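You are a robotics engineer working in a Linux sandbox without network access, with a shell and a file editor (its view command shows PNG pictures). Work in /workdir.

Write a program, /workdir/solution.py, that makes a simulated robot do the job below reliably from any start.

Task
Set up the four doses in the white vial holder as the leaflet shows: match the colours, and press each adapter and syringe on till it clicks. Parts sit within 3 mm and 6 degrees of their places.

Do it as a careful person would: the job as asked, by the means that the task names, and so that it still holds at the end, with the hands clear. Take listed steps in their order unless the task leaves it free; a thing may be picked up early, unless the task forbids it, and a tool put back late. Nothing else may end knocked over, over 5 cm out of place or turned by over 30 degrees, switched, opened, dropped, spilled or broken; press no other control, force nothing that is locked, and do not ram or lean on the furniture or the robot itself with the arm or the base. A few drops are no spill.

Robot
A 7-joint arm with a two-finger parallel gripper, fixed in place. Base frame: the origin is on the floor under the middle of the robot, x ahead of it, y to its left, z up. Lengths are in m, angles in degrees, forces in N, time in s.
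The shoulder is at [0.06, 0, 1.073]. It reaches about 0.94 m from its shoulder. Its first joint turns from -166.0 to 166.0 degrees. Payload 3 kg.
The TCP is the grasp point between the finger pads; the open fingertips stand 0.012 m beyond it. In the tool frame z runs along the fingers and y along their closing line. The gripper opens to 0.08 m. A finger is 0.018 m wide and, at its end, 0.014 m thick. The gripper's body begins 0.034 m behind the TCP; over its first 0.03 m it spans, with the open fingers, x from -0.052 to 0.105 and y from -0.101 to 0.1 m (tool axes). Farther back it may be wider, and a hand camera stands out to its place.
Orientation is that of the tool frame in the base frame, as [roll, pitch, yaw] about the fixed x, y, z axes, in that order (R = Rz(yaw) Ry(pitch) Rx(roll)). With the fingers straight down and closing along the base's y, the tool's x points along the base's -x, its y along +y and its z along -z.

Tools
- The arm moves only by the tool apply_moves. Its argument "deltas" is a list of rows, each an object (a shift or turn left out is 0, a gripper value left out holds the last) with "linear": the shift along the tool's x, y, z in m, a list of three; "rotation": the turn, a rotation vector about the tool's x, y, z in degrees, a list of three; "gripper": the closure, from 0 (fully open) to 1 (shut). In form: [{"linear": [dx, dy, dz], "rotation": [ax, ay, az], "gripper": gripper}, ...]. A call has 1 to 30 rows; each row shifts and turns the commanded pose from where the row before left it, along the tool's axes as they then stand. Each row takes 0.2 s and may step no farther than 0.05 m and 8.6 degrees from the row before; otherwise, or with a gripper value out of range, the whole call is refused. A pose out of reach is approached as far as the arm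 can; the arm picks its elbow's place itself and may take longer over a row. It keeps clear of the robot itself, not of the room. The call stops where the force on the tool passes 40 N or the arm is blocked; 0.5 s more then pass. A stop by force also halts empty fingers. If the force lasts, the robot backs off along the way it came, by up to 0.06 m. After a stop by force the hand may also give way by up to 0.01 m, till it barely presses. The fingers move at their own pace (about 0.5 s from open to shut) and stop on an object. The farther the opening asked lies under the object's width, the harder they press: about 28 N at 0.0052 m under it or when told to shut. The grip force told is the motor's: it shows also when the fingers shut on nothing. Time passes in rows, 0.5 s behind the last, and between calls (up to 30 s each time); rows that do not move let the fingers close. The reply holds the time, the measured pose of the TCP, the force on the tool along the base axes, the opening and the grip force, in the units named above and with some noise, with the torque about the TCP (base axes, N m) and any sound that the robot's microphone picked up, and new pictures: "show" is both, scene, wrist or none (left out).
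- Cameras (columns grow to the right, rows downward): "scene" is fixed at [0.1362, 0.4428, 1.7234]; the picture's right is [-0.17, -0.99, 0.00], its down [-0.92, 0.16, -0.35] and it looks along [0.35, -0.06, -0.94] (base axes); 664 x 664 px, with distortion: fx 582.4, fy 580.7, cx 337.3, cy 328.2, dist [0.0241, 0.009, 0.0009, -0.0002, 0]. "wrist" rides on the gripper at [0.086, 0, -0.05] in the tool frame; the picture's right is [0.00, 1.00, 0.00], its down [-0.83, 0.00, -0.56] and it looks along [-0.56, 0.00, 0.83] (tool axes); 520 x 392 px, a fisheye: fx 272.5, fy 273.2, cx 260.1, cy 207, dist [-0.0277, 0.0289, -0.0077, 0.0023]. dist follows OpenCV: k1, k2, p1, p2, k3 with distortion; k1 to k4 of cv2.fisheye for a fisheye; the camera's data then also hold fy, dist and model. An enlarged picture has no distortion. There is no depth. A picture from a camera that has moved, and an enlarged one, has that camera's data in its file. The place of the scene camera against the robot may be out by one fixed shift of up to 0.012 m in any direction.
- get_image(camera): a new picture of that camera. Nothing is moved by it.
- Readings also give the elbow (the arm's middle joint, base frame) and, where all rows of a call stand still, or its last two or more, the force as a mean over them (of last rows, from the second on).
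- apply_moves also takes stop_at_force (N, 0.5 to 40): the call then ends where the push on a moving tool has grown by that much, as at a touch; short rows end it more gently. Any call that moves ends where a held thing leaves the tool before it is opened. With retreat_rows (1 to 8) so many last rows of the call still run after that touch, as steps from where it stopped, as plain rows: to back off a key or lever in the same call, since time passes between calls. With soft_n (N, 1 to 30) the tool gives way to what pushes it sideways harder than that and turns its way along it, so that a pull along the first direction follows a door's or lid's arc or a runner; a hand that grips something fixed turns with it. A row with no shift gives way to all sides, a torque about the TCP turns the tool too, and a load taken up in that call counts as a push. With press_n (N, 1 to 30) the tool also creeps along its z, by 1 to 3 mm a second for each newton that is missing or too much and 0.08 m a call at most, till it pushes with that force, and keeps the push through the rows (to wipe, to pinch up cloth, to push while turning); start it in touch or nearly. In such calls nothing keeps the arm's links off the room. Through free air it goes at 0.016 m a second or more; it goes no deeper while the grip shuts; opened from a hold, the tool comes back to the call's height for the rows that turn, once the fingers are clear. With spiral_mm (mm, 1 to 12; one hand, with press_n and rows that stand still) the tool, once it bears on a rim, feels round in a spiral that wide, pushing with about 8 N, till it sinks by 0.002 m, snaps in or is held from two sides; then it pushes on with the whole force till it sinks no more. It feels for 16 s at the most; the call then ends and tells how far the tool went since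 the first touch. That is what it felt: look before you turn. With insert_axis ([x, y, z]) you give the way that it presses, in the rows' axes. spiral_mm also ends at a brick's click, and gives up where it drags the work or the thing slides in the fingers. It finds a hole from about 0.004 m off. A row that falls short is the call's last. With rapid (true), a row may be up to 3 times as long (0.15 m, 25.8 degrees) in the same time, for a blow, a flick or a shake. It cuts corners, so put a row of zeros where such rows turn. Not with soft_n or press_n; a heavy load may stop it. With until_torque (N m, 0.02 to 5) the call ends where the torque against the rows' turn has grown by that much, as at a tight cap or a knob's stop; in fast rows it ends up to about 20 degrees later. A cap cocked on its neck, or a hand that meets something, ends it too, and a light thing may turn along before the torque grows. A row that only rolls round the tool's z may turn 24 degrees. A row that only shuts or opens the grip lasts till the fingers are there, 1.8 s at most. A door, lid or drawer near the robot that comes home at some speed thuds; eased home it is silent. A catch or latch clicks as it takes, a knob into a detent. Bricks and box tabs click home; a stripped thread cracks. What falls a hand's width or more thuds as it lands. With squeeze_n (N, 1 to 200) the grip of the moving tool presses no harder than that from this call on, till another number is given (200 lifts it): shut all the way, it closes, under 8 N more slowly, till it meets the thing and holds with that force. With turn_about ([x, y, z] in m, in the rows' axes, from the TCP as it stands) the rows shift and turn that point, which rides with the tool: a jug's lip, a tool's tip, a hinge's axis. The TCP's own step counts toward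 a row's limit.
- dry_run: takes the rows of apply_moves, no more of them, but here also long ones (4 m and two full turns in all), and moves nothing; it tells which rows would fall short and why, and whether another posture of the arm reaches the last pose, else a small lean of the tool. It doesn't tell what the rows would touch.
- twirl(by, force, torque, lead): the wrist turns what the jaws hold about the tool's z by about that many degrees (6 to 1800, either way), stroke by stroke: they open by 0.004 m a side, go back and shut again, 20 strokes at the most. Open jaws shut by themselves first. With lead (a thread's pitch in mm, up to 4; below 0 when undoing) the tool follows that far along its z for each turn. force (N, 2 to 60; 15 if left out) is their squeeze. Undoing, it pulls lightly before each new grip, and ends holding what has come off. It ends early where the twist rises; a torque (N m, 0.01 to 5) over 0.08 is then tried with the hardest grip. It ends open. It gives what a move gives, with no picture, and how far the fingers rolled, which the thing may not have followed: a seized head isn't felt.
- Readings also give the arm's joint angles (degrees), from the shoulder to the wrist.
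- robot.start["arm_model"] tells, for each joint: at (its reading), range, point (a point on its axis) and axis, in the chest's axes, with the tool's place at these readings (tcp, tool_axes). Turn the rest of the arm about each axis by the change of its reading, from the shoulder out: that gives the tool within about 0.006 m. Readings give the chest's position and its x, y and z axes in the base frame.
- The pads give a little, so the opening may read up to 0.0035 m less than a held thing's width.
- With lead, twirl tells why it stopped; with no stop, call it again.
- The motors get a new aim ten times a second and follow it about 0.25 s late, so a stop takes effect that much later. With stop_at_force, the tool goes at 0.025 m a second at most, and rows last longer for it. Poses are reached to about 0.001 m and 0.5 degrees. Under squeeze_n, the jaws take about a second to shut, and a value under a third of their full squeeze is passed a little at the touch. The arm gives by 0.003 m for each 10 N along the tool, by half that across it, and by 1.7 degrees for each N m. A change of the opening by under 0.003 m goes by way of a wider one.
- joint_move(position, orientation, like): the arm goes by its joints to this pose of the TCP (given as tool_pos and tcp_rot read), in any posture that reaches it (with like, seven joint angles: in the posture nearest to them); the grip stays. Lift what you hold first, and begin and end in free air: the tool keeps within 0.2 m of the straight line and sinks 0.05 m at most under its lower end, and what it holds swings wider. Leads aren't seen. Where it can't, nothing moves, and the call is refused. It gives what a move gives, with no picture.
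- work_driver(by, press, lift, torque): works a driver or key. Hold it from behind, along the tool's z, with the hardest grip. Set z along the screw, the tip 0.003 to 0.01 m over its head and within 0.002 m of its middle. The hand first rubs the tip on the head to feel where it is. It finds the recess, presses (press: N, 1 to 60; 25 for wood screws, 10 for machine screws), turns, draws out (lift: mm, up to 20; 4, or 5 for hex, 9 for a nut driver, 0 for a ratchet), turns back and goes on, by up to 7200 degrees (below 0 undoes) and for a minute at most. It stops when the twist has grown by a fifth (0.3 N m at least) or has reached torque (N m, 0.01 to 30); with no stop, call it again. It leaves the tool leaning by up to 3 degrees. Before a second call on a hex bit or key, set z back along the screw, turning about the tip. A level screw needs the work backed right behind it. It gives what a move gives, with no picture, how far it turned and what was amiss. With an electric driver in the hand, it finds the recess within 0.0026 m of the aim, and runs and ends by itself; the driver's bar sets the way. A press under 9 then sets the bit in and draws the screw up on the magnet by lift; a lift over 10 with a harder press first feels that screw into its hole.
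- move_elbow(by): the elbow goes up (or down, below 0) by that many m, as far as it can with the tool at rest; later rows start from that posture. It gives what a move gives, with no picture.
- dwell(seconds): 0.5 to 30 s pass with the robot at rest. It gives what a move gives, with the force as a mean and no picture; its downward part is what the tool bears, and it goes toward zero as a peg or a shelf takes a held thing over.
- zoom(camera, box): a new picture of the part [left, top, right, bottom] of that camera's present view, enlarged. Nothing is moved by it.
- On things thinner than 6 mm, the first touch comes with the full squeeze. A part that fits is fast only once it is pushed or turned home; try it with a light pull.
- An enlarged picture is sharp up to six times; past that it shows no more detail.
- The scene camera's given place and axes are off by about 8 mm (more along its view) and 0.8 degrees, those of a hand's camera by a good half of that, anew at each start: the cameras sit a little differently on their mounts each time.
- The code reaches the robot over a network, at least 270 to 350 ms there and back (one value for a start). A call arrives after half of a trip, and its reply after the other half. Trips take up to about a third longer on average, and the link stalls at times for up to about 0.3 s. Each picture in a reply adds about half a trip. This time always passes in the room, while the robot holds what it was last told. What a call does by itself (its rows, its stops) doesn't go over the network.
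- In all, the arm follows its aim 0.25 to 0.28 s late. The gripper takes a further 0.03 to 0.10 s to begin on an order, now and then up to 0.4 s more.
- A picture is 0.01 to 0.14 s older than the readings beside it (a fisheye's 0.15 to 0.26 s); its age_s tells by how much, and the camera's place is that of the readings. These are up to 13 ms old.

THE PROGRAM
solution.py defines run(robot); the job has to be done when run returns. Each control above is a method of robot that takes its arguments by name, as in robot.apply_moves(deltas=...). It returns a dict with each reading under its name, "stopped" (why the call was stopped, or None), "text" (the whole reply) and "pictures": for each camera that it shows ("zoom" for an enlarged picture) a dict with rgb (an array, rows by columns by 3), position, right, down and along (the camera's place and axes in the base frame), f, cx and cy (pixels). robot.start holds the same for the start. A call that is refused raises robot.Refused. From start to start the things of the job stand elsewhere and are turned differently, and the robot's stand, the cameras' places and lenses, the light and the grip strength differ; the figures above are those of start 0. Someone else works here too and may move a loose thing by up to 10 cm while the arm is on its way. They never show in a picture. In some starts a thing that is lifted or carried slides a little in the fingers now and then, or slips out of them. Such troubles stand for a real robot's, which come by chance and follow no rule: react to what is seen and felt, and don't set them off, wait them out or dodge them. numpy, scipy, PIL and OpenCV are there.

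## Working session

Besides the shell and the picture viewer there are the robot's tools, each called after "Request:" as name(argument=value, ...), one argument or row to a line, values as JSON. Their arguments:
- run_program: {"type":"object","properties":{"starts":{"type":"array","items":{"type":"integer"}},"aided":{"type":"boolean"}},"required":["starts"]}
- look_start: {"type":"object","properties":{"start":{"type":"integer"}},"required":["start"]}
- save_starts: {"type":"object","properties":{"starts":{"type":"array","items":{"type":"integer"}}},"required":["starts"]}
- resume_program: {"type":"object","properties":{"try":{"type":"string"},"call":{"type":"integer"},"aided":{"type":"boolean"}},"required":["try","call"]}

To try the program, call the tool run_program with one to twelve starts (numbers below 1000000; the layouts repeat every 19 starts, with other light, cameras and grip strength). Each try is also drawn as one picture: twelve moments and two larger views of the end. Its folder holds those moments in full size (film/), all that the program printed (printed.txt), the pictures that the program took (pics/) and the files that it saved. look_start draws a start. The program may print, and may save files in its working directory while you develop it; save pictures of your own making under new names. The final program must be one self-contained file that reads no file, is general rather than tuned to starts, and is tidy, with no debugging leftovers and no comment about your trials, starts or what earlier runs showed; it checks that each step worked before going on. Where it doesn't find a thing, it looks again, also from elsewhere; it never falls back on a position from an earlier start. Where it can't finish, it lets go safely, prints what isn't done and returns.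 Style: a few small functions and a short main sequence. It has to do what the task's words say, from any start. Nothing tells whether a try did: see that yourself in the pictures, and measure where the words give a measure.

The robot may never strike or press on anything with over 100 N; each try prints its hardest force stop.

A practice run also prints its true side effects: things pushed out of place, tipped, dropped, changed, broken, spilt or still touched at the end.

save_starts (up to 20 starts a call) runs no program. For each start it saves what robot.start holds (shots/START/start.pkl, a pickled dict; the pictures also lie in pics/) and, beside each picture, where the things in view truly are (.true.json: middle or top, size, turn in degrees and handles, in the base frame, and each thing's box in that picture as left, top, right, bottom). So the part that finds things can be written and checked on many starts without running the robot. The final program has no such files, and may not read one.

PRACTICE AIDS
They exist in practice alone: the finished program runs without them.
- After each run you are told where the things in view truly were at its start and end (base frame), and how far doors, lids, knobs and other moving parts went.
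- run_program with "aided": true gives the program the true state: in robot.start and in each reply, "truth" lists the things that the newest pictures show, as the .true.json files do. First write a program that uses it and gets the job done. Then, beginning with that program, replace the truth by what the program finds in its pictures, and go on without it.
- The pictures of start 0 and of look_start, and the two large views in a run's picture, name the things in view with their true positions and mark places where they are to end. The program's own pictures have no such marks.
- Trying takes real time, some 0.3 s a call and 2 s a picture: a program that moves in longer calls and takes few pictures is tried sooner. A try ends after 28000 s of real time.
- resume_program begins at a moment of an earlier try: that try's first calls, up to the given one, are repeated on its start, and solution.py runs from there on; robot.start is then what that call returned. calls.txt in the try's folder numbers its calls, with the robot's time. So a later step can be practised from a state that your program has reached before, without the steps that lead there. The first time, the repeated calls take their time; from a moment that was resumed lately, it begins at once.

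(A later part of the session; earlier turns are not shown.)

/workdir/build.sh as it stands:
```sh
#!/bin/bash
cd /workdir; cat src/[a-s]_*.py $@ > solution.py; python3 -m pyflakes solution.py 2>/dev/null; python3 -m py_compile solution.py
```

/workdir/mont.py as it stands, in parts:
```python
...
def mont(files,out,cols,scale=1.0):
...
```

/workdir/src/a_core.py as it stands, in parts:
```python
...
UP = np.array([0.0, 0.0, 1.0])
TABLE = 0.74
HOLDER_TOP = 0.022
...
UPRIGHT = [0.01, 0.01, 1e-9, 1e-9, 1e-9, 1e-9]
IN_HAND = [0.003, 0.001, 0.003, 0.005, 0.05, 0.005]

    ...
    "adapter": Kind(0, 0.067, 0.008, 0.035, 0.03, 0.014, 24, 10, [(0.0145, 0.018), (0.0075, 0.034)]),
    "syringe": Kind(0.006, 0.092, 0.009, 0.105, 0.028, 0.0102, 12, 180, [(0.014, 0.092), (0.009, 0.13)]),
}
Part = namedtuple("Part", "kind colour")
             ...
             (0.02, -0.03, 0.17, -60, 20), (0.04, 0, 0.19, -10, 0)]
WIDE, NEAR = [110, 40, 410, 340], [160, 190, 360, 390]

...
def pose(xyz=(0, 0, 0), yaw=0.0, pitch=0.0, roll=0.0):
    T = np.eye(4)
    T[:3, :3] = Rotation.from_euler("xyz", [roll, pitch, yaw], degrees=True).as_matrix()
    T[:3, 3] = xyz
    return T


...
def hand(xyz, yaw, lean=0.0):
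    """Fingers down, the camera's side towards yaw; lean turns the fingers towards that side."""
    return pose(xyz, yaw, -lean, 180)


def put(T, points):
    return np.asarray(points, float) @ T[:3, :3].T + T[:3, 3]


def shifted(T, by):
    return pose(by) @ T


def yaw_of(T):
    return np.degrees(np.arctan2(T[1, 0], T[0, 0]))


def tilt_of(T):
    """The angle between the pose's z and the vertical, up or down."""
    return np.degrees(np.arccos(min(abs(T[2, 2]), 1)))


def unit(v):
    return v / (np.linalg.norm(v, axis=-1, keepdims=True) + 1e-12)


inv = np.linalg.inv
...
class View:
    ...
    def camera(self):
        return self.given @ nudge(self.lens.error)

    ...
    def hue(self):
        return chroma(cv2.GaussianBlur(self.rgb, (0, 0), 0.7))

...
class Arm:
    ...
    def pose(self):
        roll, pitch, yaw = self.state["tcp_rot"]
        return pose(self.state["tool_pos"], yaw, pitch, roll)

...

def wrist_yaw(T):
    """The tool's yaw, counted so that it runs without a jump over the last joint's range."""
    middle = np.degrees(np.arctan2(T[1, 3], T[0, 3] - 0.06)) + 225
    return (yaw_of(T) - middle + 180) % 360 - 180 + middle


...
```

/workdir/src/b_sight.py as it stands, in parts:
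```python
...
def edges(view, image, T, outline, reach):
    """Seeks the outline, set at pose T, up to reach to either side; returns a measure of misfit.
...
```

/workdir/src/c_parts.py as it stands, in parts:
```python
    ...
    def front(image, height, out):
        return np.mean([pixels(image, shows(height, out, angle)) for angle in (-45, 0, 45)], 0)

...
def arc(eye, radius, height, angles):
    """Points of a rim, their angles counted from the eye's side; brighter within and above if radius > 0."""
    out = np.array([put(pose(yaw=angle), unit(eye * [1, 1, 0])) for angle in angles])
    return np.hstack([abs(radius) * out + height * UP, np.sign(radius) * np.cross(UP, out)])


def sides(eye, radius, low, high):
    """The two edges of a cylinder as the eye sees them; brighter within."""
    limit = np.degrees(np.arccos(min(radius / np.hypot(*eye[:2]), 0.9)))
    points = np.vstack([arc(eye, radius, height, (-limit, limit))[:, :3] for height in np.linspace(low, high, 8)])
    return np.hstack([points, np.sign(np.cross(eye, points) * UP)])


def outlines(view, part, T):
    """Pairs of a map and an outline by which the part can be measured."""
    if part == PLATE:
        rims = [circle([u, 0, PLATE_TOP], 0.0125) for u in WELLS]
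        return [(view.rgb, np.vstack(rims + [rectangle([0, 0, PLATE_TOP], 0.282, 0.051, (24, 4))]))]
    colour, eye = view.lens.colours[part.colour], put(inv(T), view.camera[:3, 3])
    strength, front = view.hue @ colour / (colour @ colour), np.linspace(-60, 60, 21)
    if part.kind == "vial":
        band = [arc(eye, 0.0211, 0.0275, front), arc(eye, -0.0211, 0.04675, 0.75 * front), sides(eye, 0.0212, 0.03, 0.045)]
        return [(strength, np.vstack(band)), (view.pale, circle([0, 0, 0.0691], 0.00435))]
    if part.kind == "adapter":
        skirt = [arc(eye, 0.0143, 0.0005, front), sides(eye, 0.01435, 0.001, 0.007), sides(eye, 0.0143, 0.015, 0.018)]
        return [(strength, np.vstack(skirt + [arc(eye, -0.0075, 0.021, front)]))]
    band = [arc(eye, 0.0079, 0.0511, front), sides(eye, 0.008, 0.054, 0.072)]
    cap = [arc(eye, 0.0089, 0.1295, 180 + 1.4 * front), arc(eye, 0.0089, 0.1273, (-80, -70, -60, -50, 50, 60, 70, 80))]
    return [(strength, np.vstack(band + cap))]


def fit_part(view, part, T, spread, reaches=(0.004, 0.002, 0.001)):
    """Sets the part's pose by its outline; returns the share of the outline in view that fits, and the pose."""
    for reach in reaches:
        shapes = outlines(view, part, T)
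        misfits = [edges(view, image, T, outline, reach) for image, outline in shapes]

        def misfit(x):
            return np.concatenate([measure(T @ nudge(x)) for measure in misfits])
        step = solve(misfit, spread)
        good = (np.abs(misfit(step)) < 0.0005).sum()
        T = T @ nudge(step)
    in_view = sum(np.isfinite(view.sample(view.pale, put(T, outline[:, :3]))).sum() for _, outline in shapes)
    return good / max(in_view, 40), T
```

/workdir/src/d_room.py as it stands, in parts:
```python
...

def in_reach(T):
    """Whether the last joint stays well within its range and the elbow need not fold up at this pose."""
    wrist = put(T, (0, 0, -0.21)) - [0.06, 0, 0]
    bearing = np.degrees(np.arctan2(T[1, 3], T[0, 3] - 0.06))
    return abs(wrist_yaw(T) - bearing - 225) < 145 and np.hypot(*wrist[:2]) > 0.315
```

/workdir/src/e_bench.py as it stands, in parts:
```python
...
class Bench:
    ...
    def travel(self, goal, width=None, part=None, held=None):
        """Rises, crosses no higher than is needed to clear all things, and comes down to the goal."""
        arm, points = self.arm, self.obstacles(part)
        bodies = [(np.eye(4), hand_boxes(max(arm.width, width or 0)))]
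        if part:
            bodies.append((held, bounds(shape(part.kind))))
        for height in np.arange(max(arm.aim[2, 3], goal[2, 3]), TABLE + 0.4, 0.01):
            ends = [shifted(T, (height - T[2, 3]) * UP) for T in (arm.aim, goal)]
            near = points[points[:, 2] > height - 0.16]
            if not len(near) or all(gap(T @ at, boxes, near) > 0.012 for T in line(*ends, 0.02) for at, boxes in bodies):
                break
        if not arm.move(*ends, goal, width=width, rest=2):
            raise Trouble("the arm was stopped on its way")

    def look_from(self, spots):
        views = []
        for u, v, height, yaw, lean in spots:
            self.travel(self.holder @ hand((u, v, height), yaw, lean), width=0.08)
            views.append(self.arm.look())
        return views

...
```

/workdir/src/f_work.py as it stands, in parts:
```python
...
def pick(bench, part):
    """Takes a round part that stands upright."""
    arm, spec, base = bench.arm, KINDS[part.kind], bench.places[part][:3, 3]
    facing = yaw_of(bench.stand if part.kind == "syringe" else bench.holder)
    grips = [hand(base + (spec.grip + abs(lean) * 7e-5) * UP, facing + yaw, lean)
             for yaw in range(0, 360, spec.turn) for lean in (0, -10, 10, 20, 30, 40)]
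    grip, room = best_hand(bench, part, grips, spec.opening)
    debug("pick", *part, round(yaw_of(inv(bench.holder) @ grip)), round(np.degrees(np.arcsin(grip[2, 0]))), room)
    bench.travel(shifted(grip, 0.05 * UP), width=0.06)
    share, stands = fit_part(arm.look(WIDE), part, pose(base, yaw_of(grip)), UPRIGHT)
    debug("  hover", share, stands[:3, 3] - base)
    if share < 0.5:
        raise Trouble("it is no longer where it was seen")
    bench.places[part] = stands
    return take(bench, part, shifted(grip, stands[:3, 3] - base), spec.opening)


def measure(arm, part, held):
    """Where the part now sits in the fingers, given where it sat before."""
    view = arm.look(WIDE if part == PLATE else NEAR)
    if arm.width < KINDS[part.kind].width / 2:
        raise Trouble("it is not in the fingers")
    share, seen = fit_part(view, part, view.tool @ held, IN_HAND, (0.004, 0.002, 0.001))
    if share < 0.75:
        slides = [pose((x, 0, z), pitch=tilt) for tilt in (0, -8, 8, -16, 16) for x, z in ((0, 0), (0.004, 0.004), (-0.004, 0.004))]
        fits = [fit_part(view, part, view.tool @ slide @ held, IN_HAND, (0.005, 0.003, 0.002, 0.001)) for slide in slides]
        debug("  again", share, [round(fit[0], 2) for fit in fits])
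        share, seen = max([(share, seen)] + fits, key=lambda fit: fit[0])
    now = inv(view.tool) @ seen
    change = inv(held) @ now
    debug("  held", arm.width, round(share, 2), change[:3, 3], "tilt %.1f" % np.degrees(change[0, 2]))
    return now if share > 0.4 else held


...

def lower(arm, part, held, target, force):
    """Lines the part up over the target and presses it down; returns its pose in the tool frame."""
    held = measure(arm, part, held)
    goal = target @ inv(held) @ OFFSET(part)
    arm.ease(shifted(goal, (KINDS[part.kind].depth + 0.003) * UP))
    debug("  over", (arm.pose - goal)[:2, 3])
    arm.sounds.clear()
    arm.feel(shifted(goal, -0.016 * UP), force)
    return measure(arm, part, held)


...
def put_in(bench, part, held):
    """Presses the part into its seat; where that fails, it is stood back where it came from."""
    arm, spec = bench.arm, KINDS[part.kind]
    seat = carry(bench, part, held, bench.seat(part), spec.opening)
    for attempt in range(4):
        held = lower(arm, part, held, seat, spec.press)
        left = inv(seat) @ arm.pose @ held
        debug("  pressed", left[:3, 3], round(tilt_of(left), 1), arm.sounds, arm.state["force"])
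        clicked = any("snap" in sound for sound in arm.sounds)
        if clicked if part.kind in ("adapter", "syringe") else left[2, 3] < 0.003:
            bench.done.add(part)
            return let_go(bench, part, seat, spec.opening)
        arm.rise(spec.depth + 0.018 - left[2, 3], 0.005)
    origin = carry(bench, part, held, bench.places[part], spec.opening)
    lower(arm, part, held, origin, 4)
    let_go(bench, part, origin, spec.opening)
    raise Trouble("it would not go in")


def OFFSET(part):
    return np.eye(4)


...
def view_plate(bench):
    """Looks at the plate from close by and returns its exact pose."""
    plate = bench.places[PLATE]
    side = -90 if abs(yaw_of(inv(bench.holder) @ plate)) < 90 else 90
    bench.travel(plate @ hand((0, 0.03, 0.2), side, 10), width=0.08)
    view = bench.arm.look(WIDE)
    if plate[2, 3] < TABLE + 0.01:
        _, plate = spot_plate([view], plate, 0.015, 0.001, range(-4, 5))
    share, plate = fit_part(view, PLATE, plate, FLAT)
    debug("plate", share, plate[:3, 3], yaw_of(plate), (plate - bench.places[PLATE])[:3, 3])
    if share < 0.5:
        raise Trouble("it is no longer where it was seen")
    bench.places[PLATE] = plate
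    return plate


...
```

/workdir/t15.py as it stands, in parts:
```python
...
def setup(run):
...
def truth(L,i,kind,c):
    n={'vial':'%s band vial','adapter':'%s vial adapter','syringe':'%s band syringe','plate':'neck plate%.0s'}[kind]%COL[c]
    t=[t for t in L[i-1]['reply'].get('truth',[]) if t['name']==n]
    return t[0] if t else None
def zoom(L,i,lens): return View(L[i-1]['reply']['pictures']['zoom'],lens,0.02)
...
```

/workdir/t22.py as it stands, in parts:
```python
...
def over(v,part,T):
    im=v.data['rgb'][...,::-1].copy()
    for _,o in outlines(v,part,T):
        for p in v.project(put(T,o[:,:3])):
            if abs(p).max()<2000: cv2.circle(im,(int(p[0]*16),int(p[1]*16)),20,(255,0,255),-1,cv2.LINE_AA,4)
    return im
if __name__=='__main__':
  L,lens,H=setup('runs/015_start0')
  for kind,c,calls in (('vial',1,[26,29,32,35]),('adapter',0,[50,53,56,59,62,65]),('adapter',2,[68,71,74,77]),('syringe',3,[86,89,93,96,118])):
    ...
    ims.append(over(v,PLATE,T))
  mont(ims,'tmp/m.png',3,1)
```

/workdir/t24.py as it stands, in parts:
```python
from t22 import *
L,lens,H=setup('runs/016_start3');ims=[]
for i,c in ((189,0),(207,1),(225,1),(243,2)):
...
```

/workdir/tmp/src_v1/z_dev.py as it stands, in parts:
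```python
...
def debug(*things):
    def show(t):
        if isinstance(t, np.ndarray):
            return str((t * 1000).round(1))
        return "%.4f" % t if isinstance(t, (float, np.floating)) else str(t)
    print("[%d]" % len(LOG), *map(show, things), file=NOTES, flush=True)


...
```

```bash
cd /workdir; cat > t25.py <<'E'
from t22 import *
L,lens,H=setup('runs/016_start2');ims=[]
for i,c in ((232,1),(235,1),(282,3),(285,3),(292,3)):
    v=zoom(L,i,lens);t=truth(L,i,'syringe',c);part=Part('syringe',c)
    T0=pose(np.array(t['centre'])-0.065*UP,yaw_of(v.tool))
    s2,T2=fit_part(v,part,T0,IN_HAND);print(i,t['tilt'],s2,tilt_of(T2),(put(T2,(0,0,0.065))-t['centre'])*1000,(inv(v.tool)@T2)[:3,3]*1000)
    ims.append(over(v,part,T2)[:,110:410])
    col=lens.colours[c];s=v.hue@col/(col@col);ims.append(cv2.cvtColor(np.uint8(np.clip(s*150+50,0,255)),cv2.COLOR_GRAY2BGR)[:,110:410])
mont(ims[::2]+ims[1::2],'tmp/m.png',5,1.1)
E
python t25.py
```

```text
232 1 1.0 0.6133363859247805 [-0.2  -1.41 -0.27] [ -0.84  -0.68 105.07]
235 0 0.7121212121212122 1.098408511300401 [ 1.28 -1.45  1.15] [ -0.94  -0.49 103.67]
282 0 0.9242424242424242 0.5820714101265334 [ 0.23 -0.23 -0.55] [  0.69  -0.05 106.69]
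285 1 0.7272727272727273 3.79119220932796 [-1.27  0.26 -1.25] [  4.08  -0.24 107.8 ]
292 5 0.8333333333333334 3.1072061317583066 [ 0.83 -1.83  0.86] [  2.95  -0.04 105.35]
```

View /workdir/tmp/m.png

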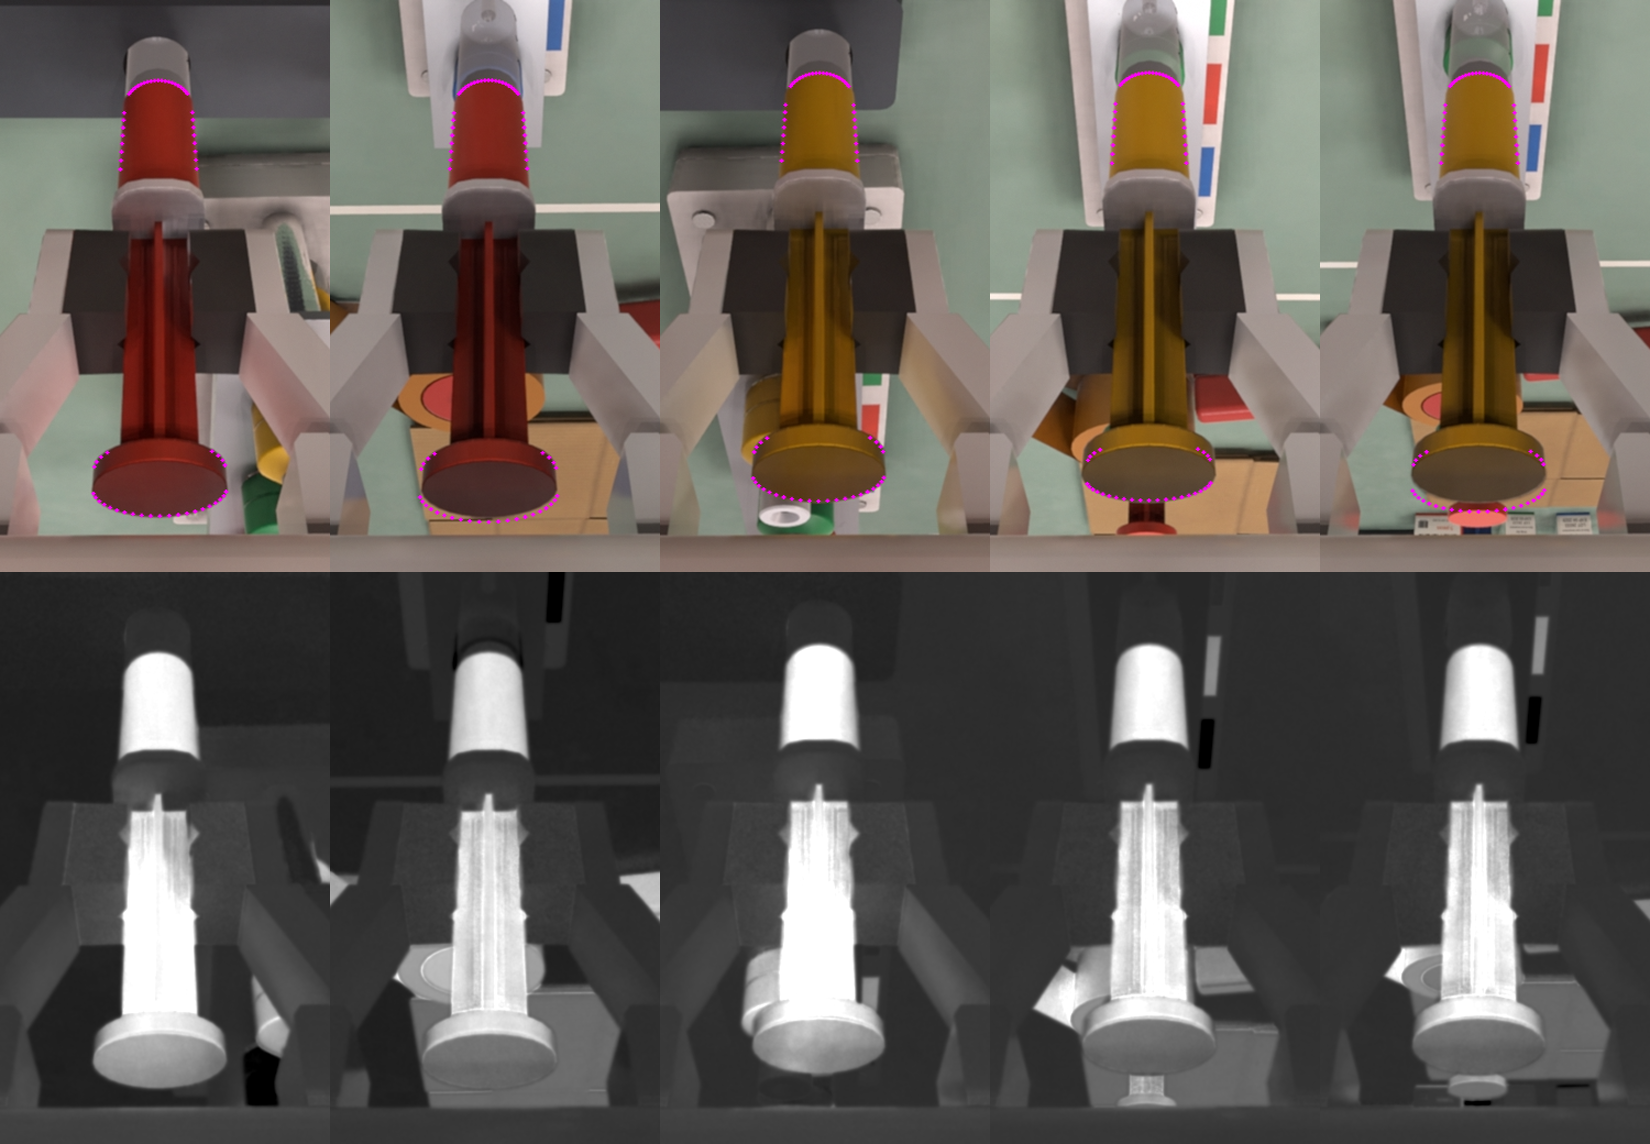

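```bash
cd /workdir; cat > t26.py <<'E'
from t22 import *
# residuals of candidate features at poses that are trusted
for run,items in (('runs/015_start0',[(89,3),(96,3),(118,3),(121,3)]),('runs/016_start2',[(214,0),(217,0),(232,1),(264,2),(267,2)]),('runs/016_start3',[(195,0),(198,0),(231,1),(249,2),(267,3),(270,3)])):
  L,lens,H=setup(run)
  for i,c in items:
    v=zoom(L,i,lens);t=truth(L,i,'syringe',c);part=Part('syringe',c)
    T0=pose(np.array(t['centre'])-0.065*UP,yaw_of(v.tool))
    s2,T=fit_part(v,part,T0,IN_HAND);eye=put(inv(T),v.camera[:3,3])
    col=lens.colours[c];s=v.hue@col/(col@col)
    f=lambda im,o,r=0.0015:(lambda r:'%2d %5.2f %4.2f |'%(len(r),np.median(r)*1000,np.std(r)*1000) if len(r) else '-')(edges(v,im,T,o,r)(T))
    print(i,c,'%.2f'%s2,f(s,arc(eye,-0.014,0.089,np.linspace(-12,12,7)),0.003),f(v.rgb,arc(eye,0.0089,0.1295,np.linspace(96,264,21))),f(v.rgb,arc(eye,0.0089,0.1295,np.linspace(-60,60,15)),0.001),f(v.rgb,arc(eye,0.0089,0.1273,(-80,-70,-60,-50,50,60,70,80))),f(v.rgb,sides(eye,0.008,0.054,0.072)))
E
python t26.py
```

```text
89 3 0.97  7 -1.48 0.05 | 21  0.19 0.38 | 13 -0.08 0.08 |  8  0.14 0.08 | 16  0.27 0.11 |
96 3 1.00  7 -1.40 0.05 | 21  0.07 0.04 | 14 -0.08 0.03 |  8  0.11 0.44 | 16  0.15 0.07 |
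118 3 0.97  7 -1.49 0.05 | 21  0.03 0.26 | 15 -0.09 0.10 |  8  0.15 0.21 | 16  0.16 0.05 |
121 3 1.00  7 -1.49 0.04 | 21  0.15 0.20 | 15 -0.04 0.10 |  8  0.25 0.58 | 16  0.31 0.42 |
214 0 0.95  7 -1.74 0.05 | 21  0.21 0.04 | 13 -0.13 0.09 |  8  0.19 0.09 | 16  0.18 0.09 |
217 0 1.00  7 -1.66 0.04 | 21  0.13 0.05 | 13  0.00 0.09 |  8  0.19 0.11 | 16  0.16 0.03 |
232 1 1.00  7 -1.61 0.04 | 21  0.14 0.04 | 13 -0.08 0.08 |  8  0.16 0.09 | 16  0.21 0.09 |
264 2 0.91  7 -1.84 0.05 | 21  0.22 0.05 | 13 -0.16 0.12 |  8  0.22 0.11 | 16  0.21 0.03 |
267 2 0.94  7 -1.84 0.04 | 21  0.25 0.14 | 13  0.06 0.12 |  8  0.25 0.10 | 16  0.18 0.03 |
195 0 0.93  7 -1.49 0.04 | - - - 16  0.06 0.04 |
198 0 0.93  7 -1.57 0.04 | - - - 16  0.15 0.02 |
231 1 0.93  7 -1.77 0.04 | - - - 16  0.04 0.04 |
249 2 0.93  7 -0.95 0.05 | - -  2  0.61 0.43 | 16  0.18 0.13 |
267 3 0.95  7 -1.01 0.05 | - -  2  0.15 0.00 | 16  0.16 0.02 |
270 3 0.95  7 -1.11 0.04 | - -  3  0.12 0.02 | 16  0.19 0.02 |
```

```bash
cd /workdir; python - <<'E'
from t22 import *
import os
for s in sorted(os.listdir('shots'),key=int)[:20]:
    p=pickle.load(open('shots/%s/start.pkl'%s,'rb'))['pictures']['wrist'];print(s,p['rgb'].shape,p['f'],p['cx'],p['cy'],end=' | ')
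L,lens,H=setup('runs/016_start3')
mont([zoom(L,i,lens).data['rgb'][...,::-1].copy() for i in (195,249)]+[L[1]['reply']['pictures']['wrist']['rgb'][...,::-1].copy()],'tmp/m.png',3,1)
print({k:v for k,v in zoom(L,195,lens).data.items() if k!='rgb'})
E
```

```text
0 (392, 520, 3) 272.5 260.1 207.0 | 1 (392, 520, 3) 272.5 260.1 207.0 | 2 (392, 520, 3) 272.5 260.1 207.0 | 3 (392, 520, 3) 272.5 260.1 207.0 | 4 (392, 520, 3) 272.5 260.1 207.0 | 5 (392, 520, 3) 272.5 260.1 207.0 | 6 (392, 520, 3) 272.5 260.1 207.0 | 7 (392, 520, 3) 272.5 260.1 207.0 | 8 (392, 520, 3) 272.5 260.1 207.0 | 9 (392, 520, 3) 272.5 260.1 207.0 | 10 (392, 520, 3) 272.5 260.1 207.0 | 11 (392, 520, 3) 272.5 260.1 207.0 | 12 (392, 520, 3) 272.5 260.1 207.0 | 13 (392, 520, 3) 272.5 260.1 207.0 | 14 (392, 520, 3) 272.5 260.1 207.0 | 15 (392, 520, 3) 272.5 260.1 207.0 | 16 (392, 520, 3) 272.5 260.1 207.0 | 17 (392, 520, 3) 272.5 260.1 207.0 | 18 (392, 520, 3) 272.5 260.1 207.0 | {'position': array([0.5 , 0.38, 0.9 ]), 'right': array([ 0.71,  0.71, -0.  ]), 'down': array([ 0.59, -0.58,  0.56]), 'along': array([ 0.4 , -0.4 , -0.83]), 'f': 558.5, 'cx': 260.2, 'cy': 40.8, 'age_s': 0.167}
```

View /workdir/tmp/m.png

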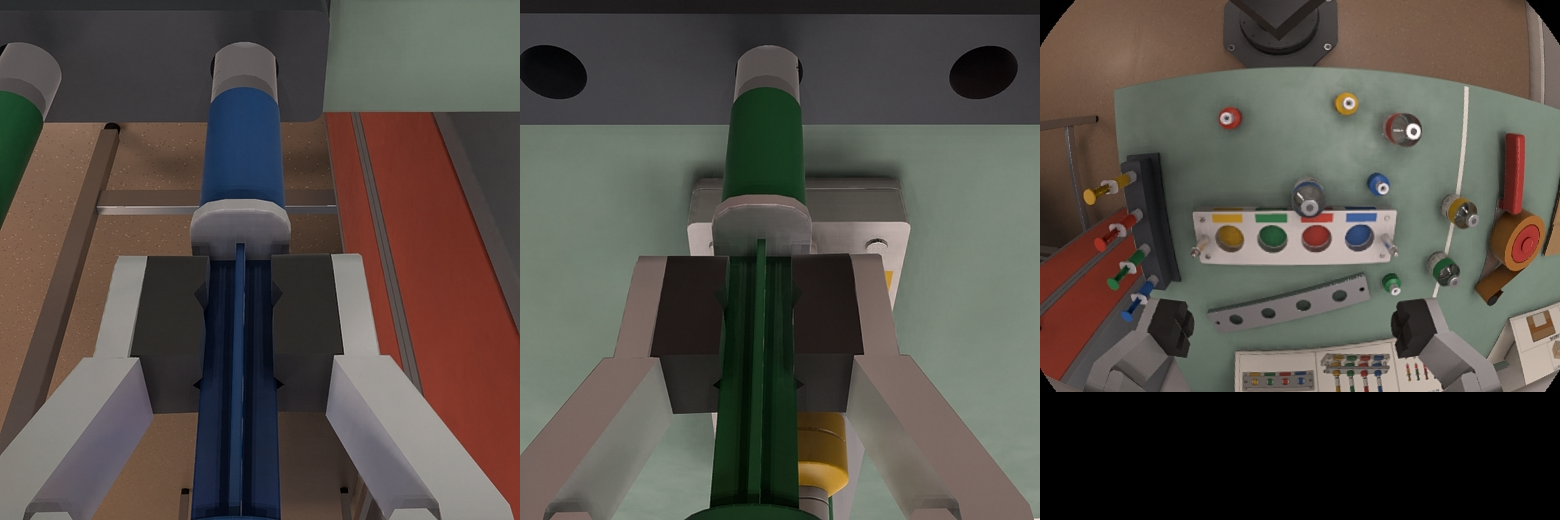

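```bash
cd /workdir; cat > sub.py <<'E'
def sub(fn,a,b):
    s=open(fn).read(); assert a in s,(fn,a); open(fn,'w').write(s.replace(a,b,1))
def cut(fn,a,b,new):
    s=open(fn).read(); i=s.index(a); j=s.index(b,i) if b else len(s); open(fn,'w').write(s[:i]+new+s[j:])
A,B,C,D,E,F=['src/%s.py'%n for n in ('a_core','b_sight','c_parts','d_room','e_bench','f_work')]
E
python - <<'X'
from sub import *
cut(C,'    band = [arc(eye, 0.0079','\n\ndef fit_part','''    band = [arc(eye, 0.0079, 0.0511, front), sides(eye, 0.008, 0.054, 0.072), arc(eye, -0.014, 0.0868, front[::2] / 5)]
    cap = [arc(eye, 0.009, 0.1297, np.append(front, 180 + 1.4 * front)), arc(eye, 0.009, 0.1273, (-80, -70, -60, 60, 70, 80))]
    return [(strength, np.vstack(band)), (view.rgb, np.vstack(cap))]
''')
sub(A,'0.009, 0.105, 0.028','0.009, 0.109, 0.028')
sub(A,'IN_HAND =','LEANING = [0.01, 0.01, 1e-9, 0.03, 0.03, 1e-9]\nIN_HAND =')
sub(A,'[160, 190, 360, 390]','[160, 192, 360, 392]')
sub(A,'TABLE = 0.74','SHOULDER = np.array([0.06, 0.0, 1.073])\nTABLE = 0.74')
sub(A,'''def wrist_yaw(T):
    """The tool's yaw, counted so that it runs without a jump over the last joint's range."""
    middle = np.degrees(np.arctan2(T[1, 3], T[0, 3] - 0.06)) + 225
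''','''def easiest_yaw(T):
    """The yaw at which the last joint is in the middle of its range, for a tool at this place."""
    x, y, _ = T[:3, 3] - SHOULDER
    return np.degrees(np.arctan2(y, x)) + 225


def wrist_yaw(T):
    """The tool's yaw, counted so that it runs without a jump over the last joint's range."""
    middle = easiest_yaw(T)
''')
cut(D,'def in_reach',None,'''def stretch(T):
    """By how much the pose is too far from the shoulder (above 0) or too near it (below 0)."""
    flange = put(T, (0, 0, -0.21)) - SHOULDER
    x, y, z = flange @ T[:3, :3]
    return max(np.hypot(np.hypot(x, y) - 0.088, z) - 0.7, 0) + min(np.hypot(*flange[:2]) - 0.315, 0)


def in_reach(T):
    """Whether the arm gets to this pose, and a little above it, with its last joint well within its range."""
    return abs(wrist_yaw(T) - easiest_yaw(T)) < 145 and not stretch(T) and not stretch(shifted(T, 0.07 * UP))


def reachable(T):
    """The pose, drawn in or pushed out as far as the arm needs."""
    for _ in range(4):
        T = shifted(T, -stretch(T) * unit((T[:3, 3] - SHOULDER) * [1, 1, 0]))
    return T
''')
sub(E,'ends = [shifted(T, (height - T[2, 3]) * UP) for T in (arm.aim, goal)]','ends = [reachable(shifted(T, (height - T[2, 3]) * UP)) for T in (arm.aim, goal)]')
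sub(E,'self.travel(self.holder @ hand((u, v, height), yaw, lean), width=0.08)','self.travel(reachable(self.holder @ hand((u, v, height), yaw, lean)), width=0.08)')
sub(F,'bench.travel(plate @ hand((0, 0.03, 0.2), side, 10), width=0.08)','bench.travel(reachable(plate @ pose(yaw=side) @ hand((0.015, 0, 0.2), 0)), width=0.08)')
sub(F,'''pose(base, yaw_of(grip)), UPRIGHT)
    debug("  hover", share, stands[:3, 3] - base)
''','''pose(base, yaw_of(grip)),
                             LEANING if part.kind == "syringe" else UPRIGHT)
    debug("  hover", share, stands[:3, 3] - base, round(tilt_of(stands), 1))
''')
sub(F,'shifted(grip, stands[:3, 3] - base), spec.opening)','shifted(grip, put(stands, spec.grip * UP) - base - spec.grip * UP), spec.opening)')
sub(F,'def lower(arm, part, held, target, force):','def lower(arm, part, held, target, force, aside=0.0):')
sub(F,'goal = target @ inv(held) @ OFFSET(part)','goal = target @ inv(held) @ pose((aside, 0, 0))')
sub(F,'''    for attempt in range(4):
        held = lower(arm, part, held, seat, spec.press)''','''    for aside in (0, 0, 0.0015, -0.0015, 0.003, -0.003):
        held = lower(arm, part, held, seat, spec.press, aside)''')
cut(F,'def OFFSET','# ----','')
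sub(F,'debug("  again", share, [round(fit[0], 2) for fit in fits])','debug("  again", share, max(fit[0] for fit in fits))')
X
cat > t27.py <<'E'
from t22 import *
for run,items in (('runs/015_start0',[(89,3),(96,3),(118,3),(121,3)]),('runs/016_start2',[(214,0),(217,0),(232,1),(235,1),(242,1),(264,2),(267,2),(282,3),(285,3),(292,3)]),('runs/016_start3',[(195,0),(198,0),(231,1),(234,1),(249,2),(252,2),(267,3),(270,3)])):
  L,lens,H=setup(run)
  for i,c in items:
    v=zoom(L,i,lens);t=truth(L,i,'syringe',c);part=Part('syringe',c)
    T0=pose(np.array(t['centre'])-0.065*UP,yaw_of(v.tool))
    s2,T=fit_part(v,part,T0,IN_HAND);eye=put(inv(T),v.camera[:3,3])
    col=lens.colours[c];s=v.hue@col/(col@col)
    f=lambda im,o,r=0.0015:(lambda r:'%2d %5.2f %4.2f |'%(len(r),np.median(r)*1000,np.std(r)*1000) if len(r) else '-')(edges(v,im,T,o,r)(T))
    print(i,c,'%.2f'%s2,(inv(v.tool)@T)[:3,3]*1000,'%.1f'%tilt_of(T),t['tilt'],f(s,arc(eye,-0.014,0.0868,np.linspace(-12,12,7)),0.003))
E
python t27.py
```

```text
89 3 0.96 [  0.98   0.21 112.42] 0.4 0  7  0.04 0.05 |
96 3 0.99 [  0.29   0.16 112.84] 0.4 0  7  0.04 0.06 |
118 3 0.97 [  0.01  -0.32 105.31] 0.4 0  7  0.03 0.06 |
121 3 0.97 [ -0.05  -0.28 105.17] 0.3 0  7  0.08 0.06 |
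214 0 0.98 [  0.82  -0.68 106.18] 0.8 0  7 -0.03 0.06 |
217 0 0.98 [  0.87  -0.42 106.13] 0.3 1  7  0.00 0.05 |
232 1 0.98 [ -0.83  -0.7  105.34] 0.8 1  7 -0.00 0.06 |
235 1 0.95 [ -0.68  -0.53 105.34] 0.5 0  7  0.02 0.05 |
242 1 0.98 [ -0.7    0.19 105.32] 1.1 1  7  0.04 0.05 |
264 2 0.98 [ -0.34  -0.35 104.68] 0.5 0  7 -0.08 0.06 |
267 2 0.98 [ -0.29  -0.29 104.66] 0.3 1  7 -0.02 0.05 |
282 3 0.95 [  0.47  -0.06 106.75] 0.4 0  7 -0.05 0.06 |
285 3 0.99 [  0.65  -0.21 106.77] 0.6 1  7 -0.03 0.05 |
292 3 0.97 [  0.53  -0.02 106.72] 4.6 5  7 -0.02 0.04 |
195 0 1.00 [  1.68  -0.23 102.47] 0.5 0  7  0.00 0.05 |
198 0 1.00 [  1.32  -0.3  103.87] 1.4 1  7  0.00 0.05 |
231 1 1.00 [  1.51  -0.67 104.41] 0.9 1  7 -0.00 0.05 |
234 1 1.00 [  1.41  -0.52 104.89] 0.2 0  7 -0.01 0.05 |
249 2 1.00 [ -0.65   0.41 104.78] 0.6 1  7 -0.00 0.05 |
252 2 0.85 [ -2.46   0.3  110.64] 4.1 1  7  0.03 0.05 |
267 3 1.00 [  1.92   0.15 104.79] 0.3 0  7  0.00 0.05 |
270 3 0.98 [  1.67   0.03 106.26] 1.8 1  7  0.02 0.05 |
```

```bash
cd /workdir; ./build.sh src/z_dev.py
```

```text
(no output)
```

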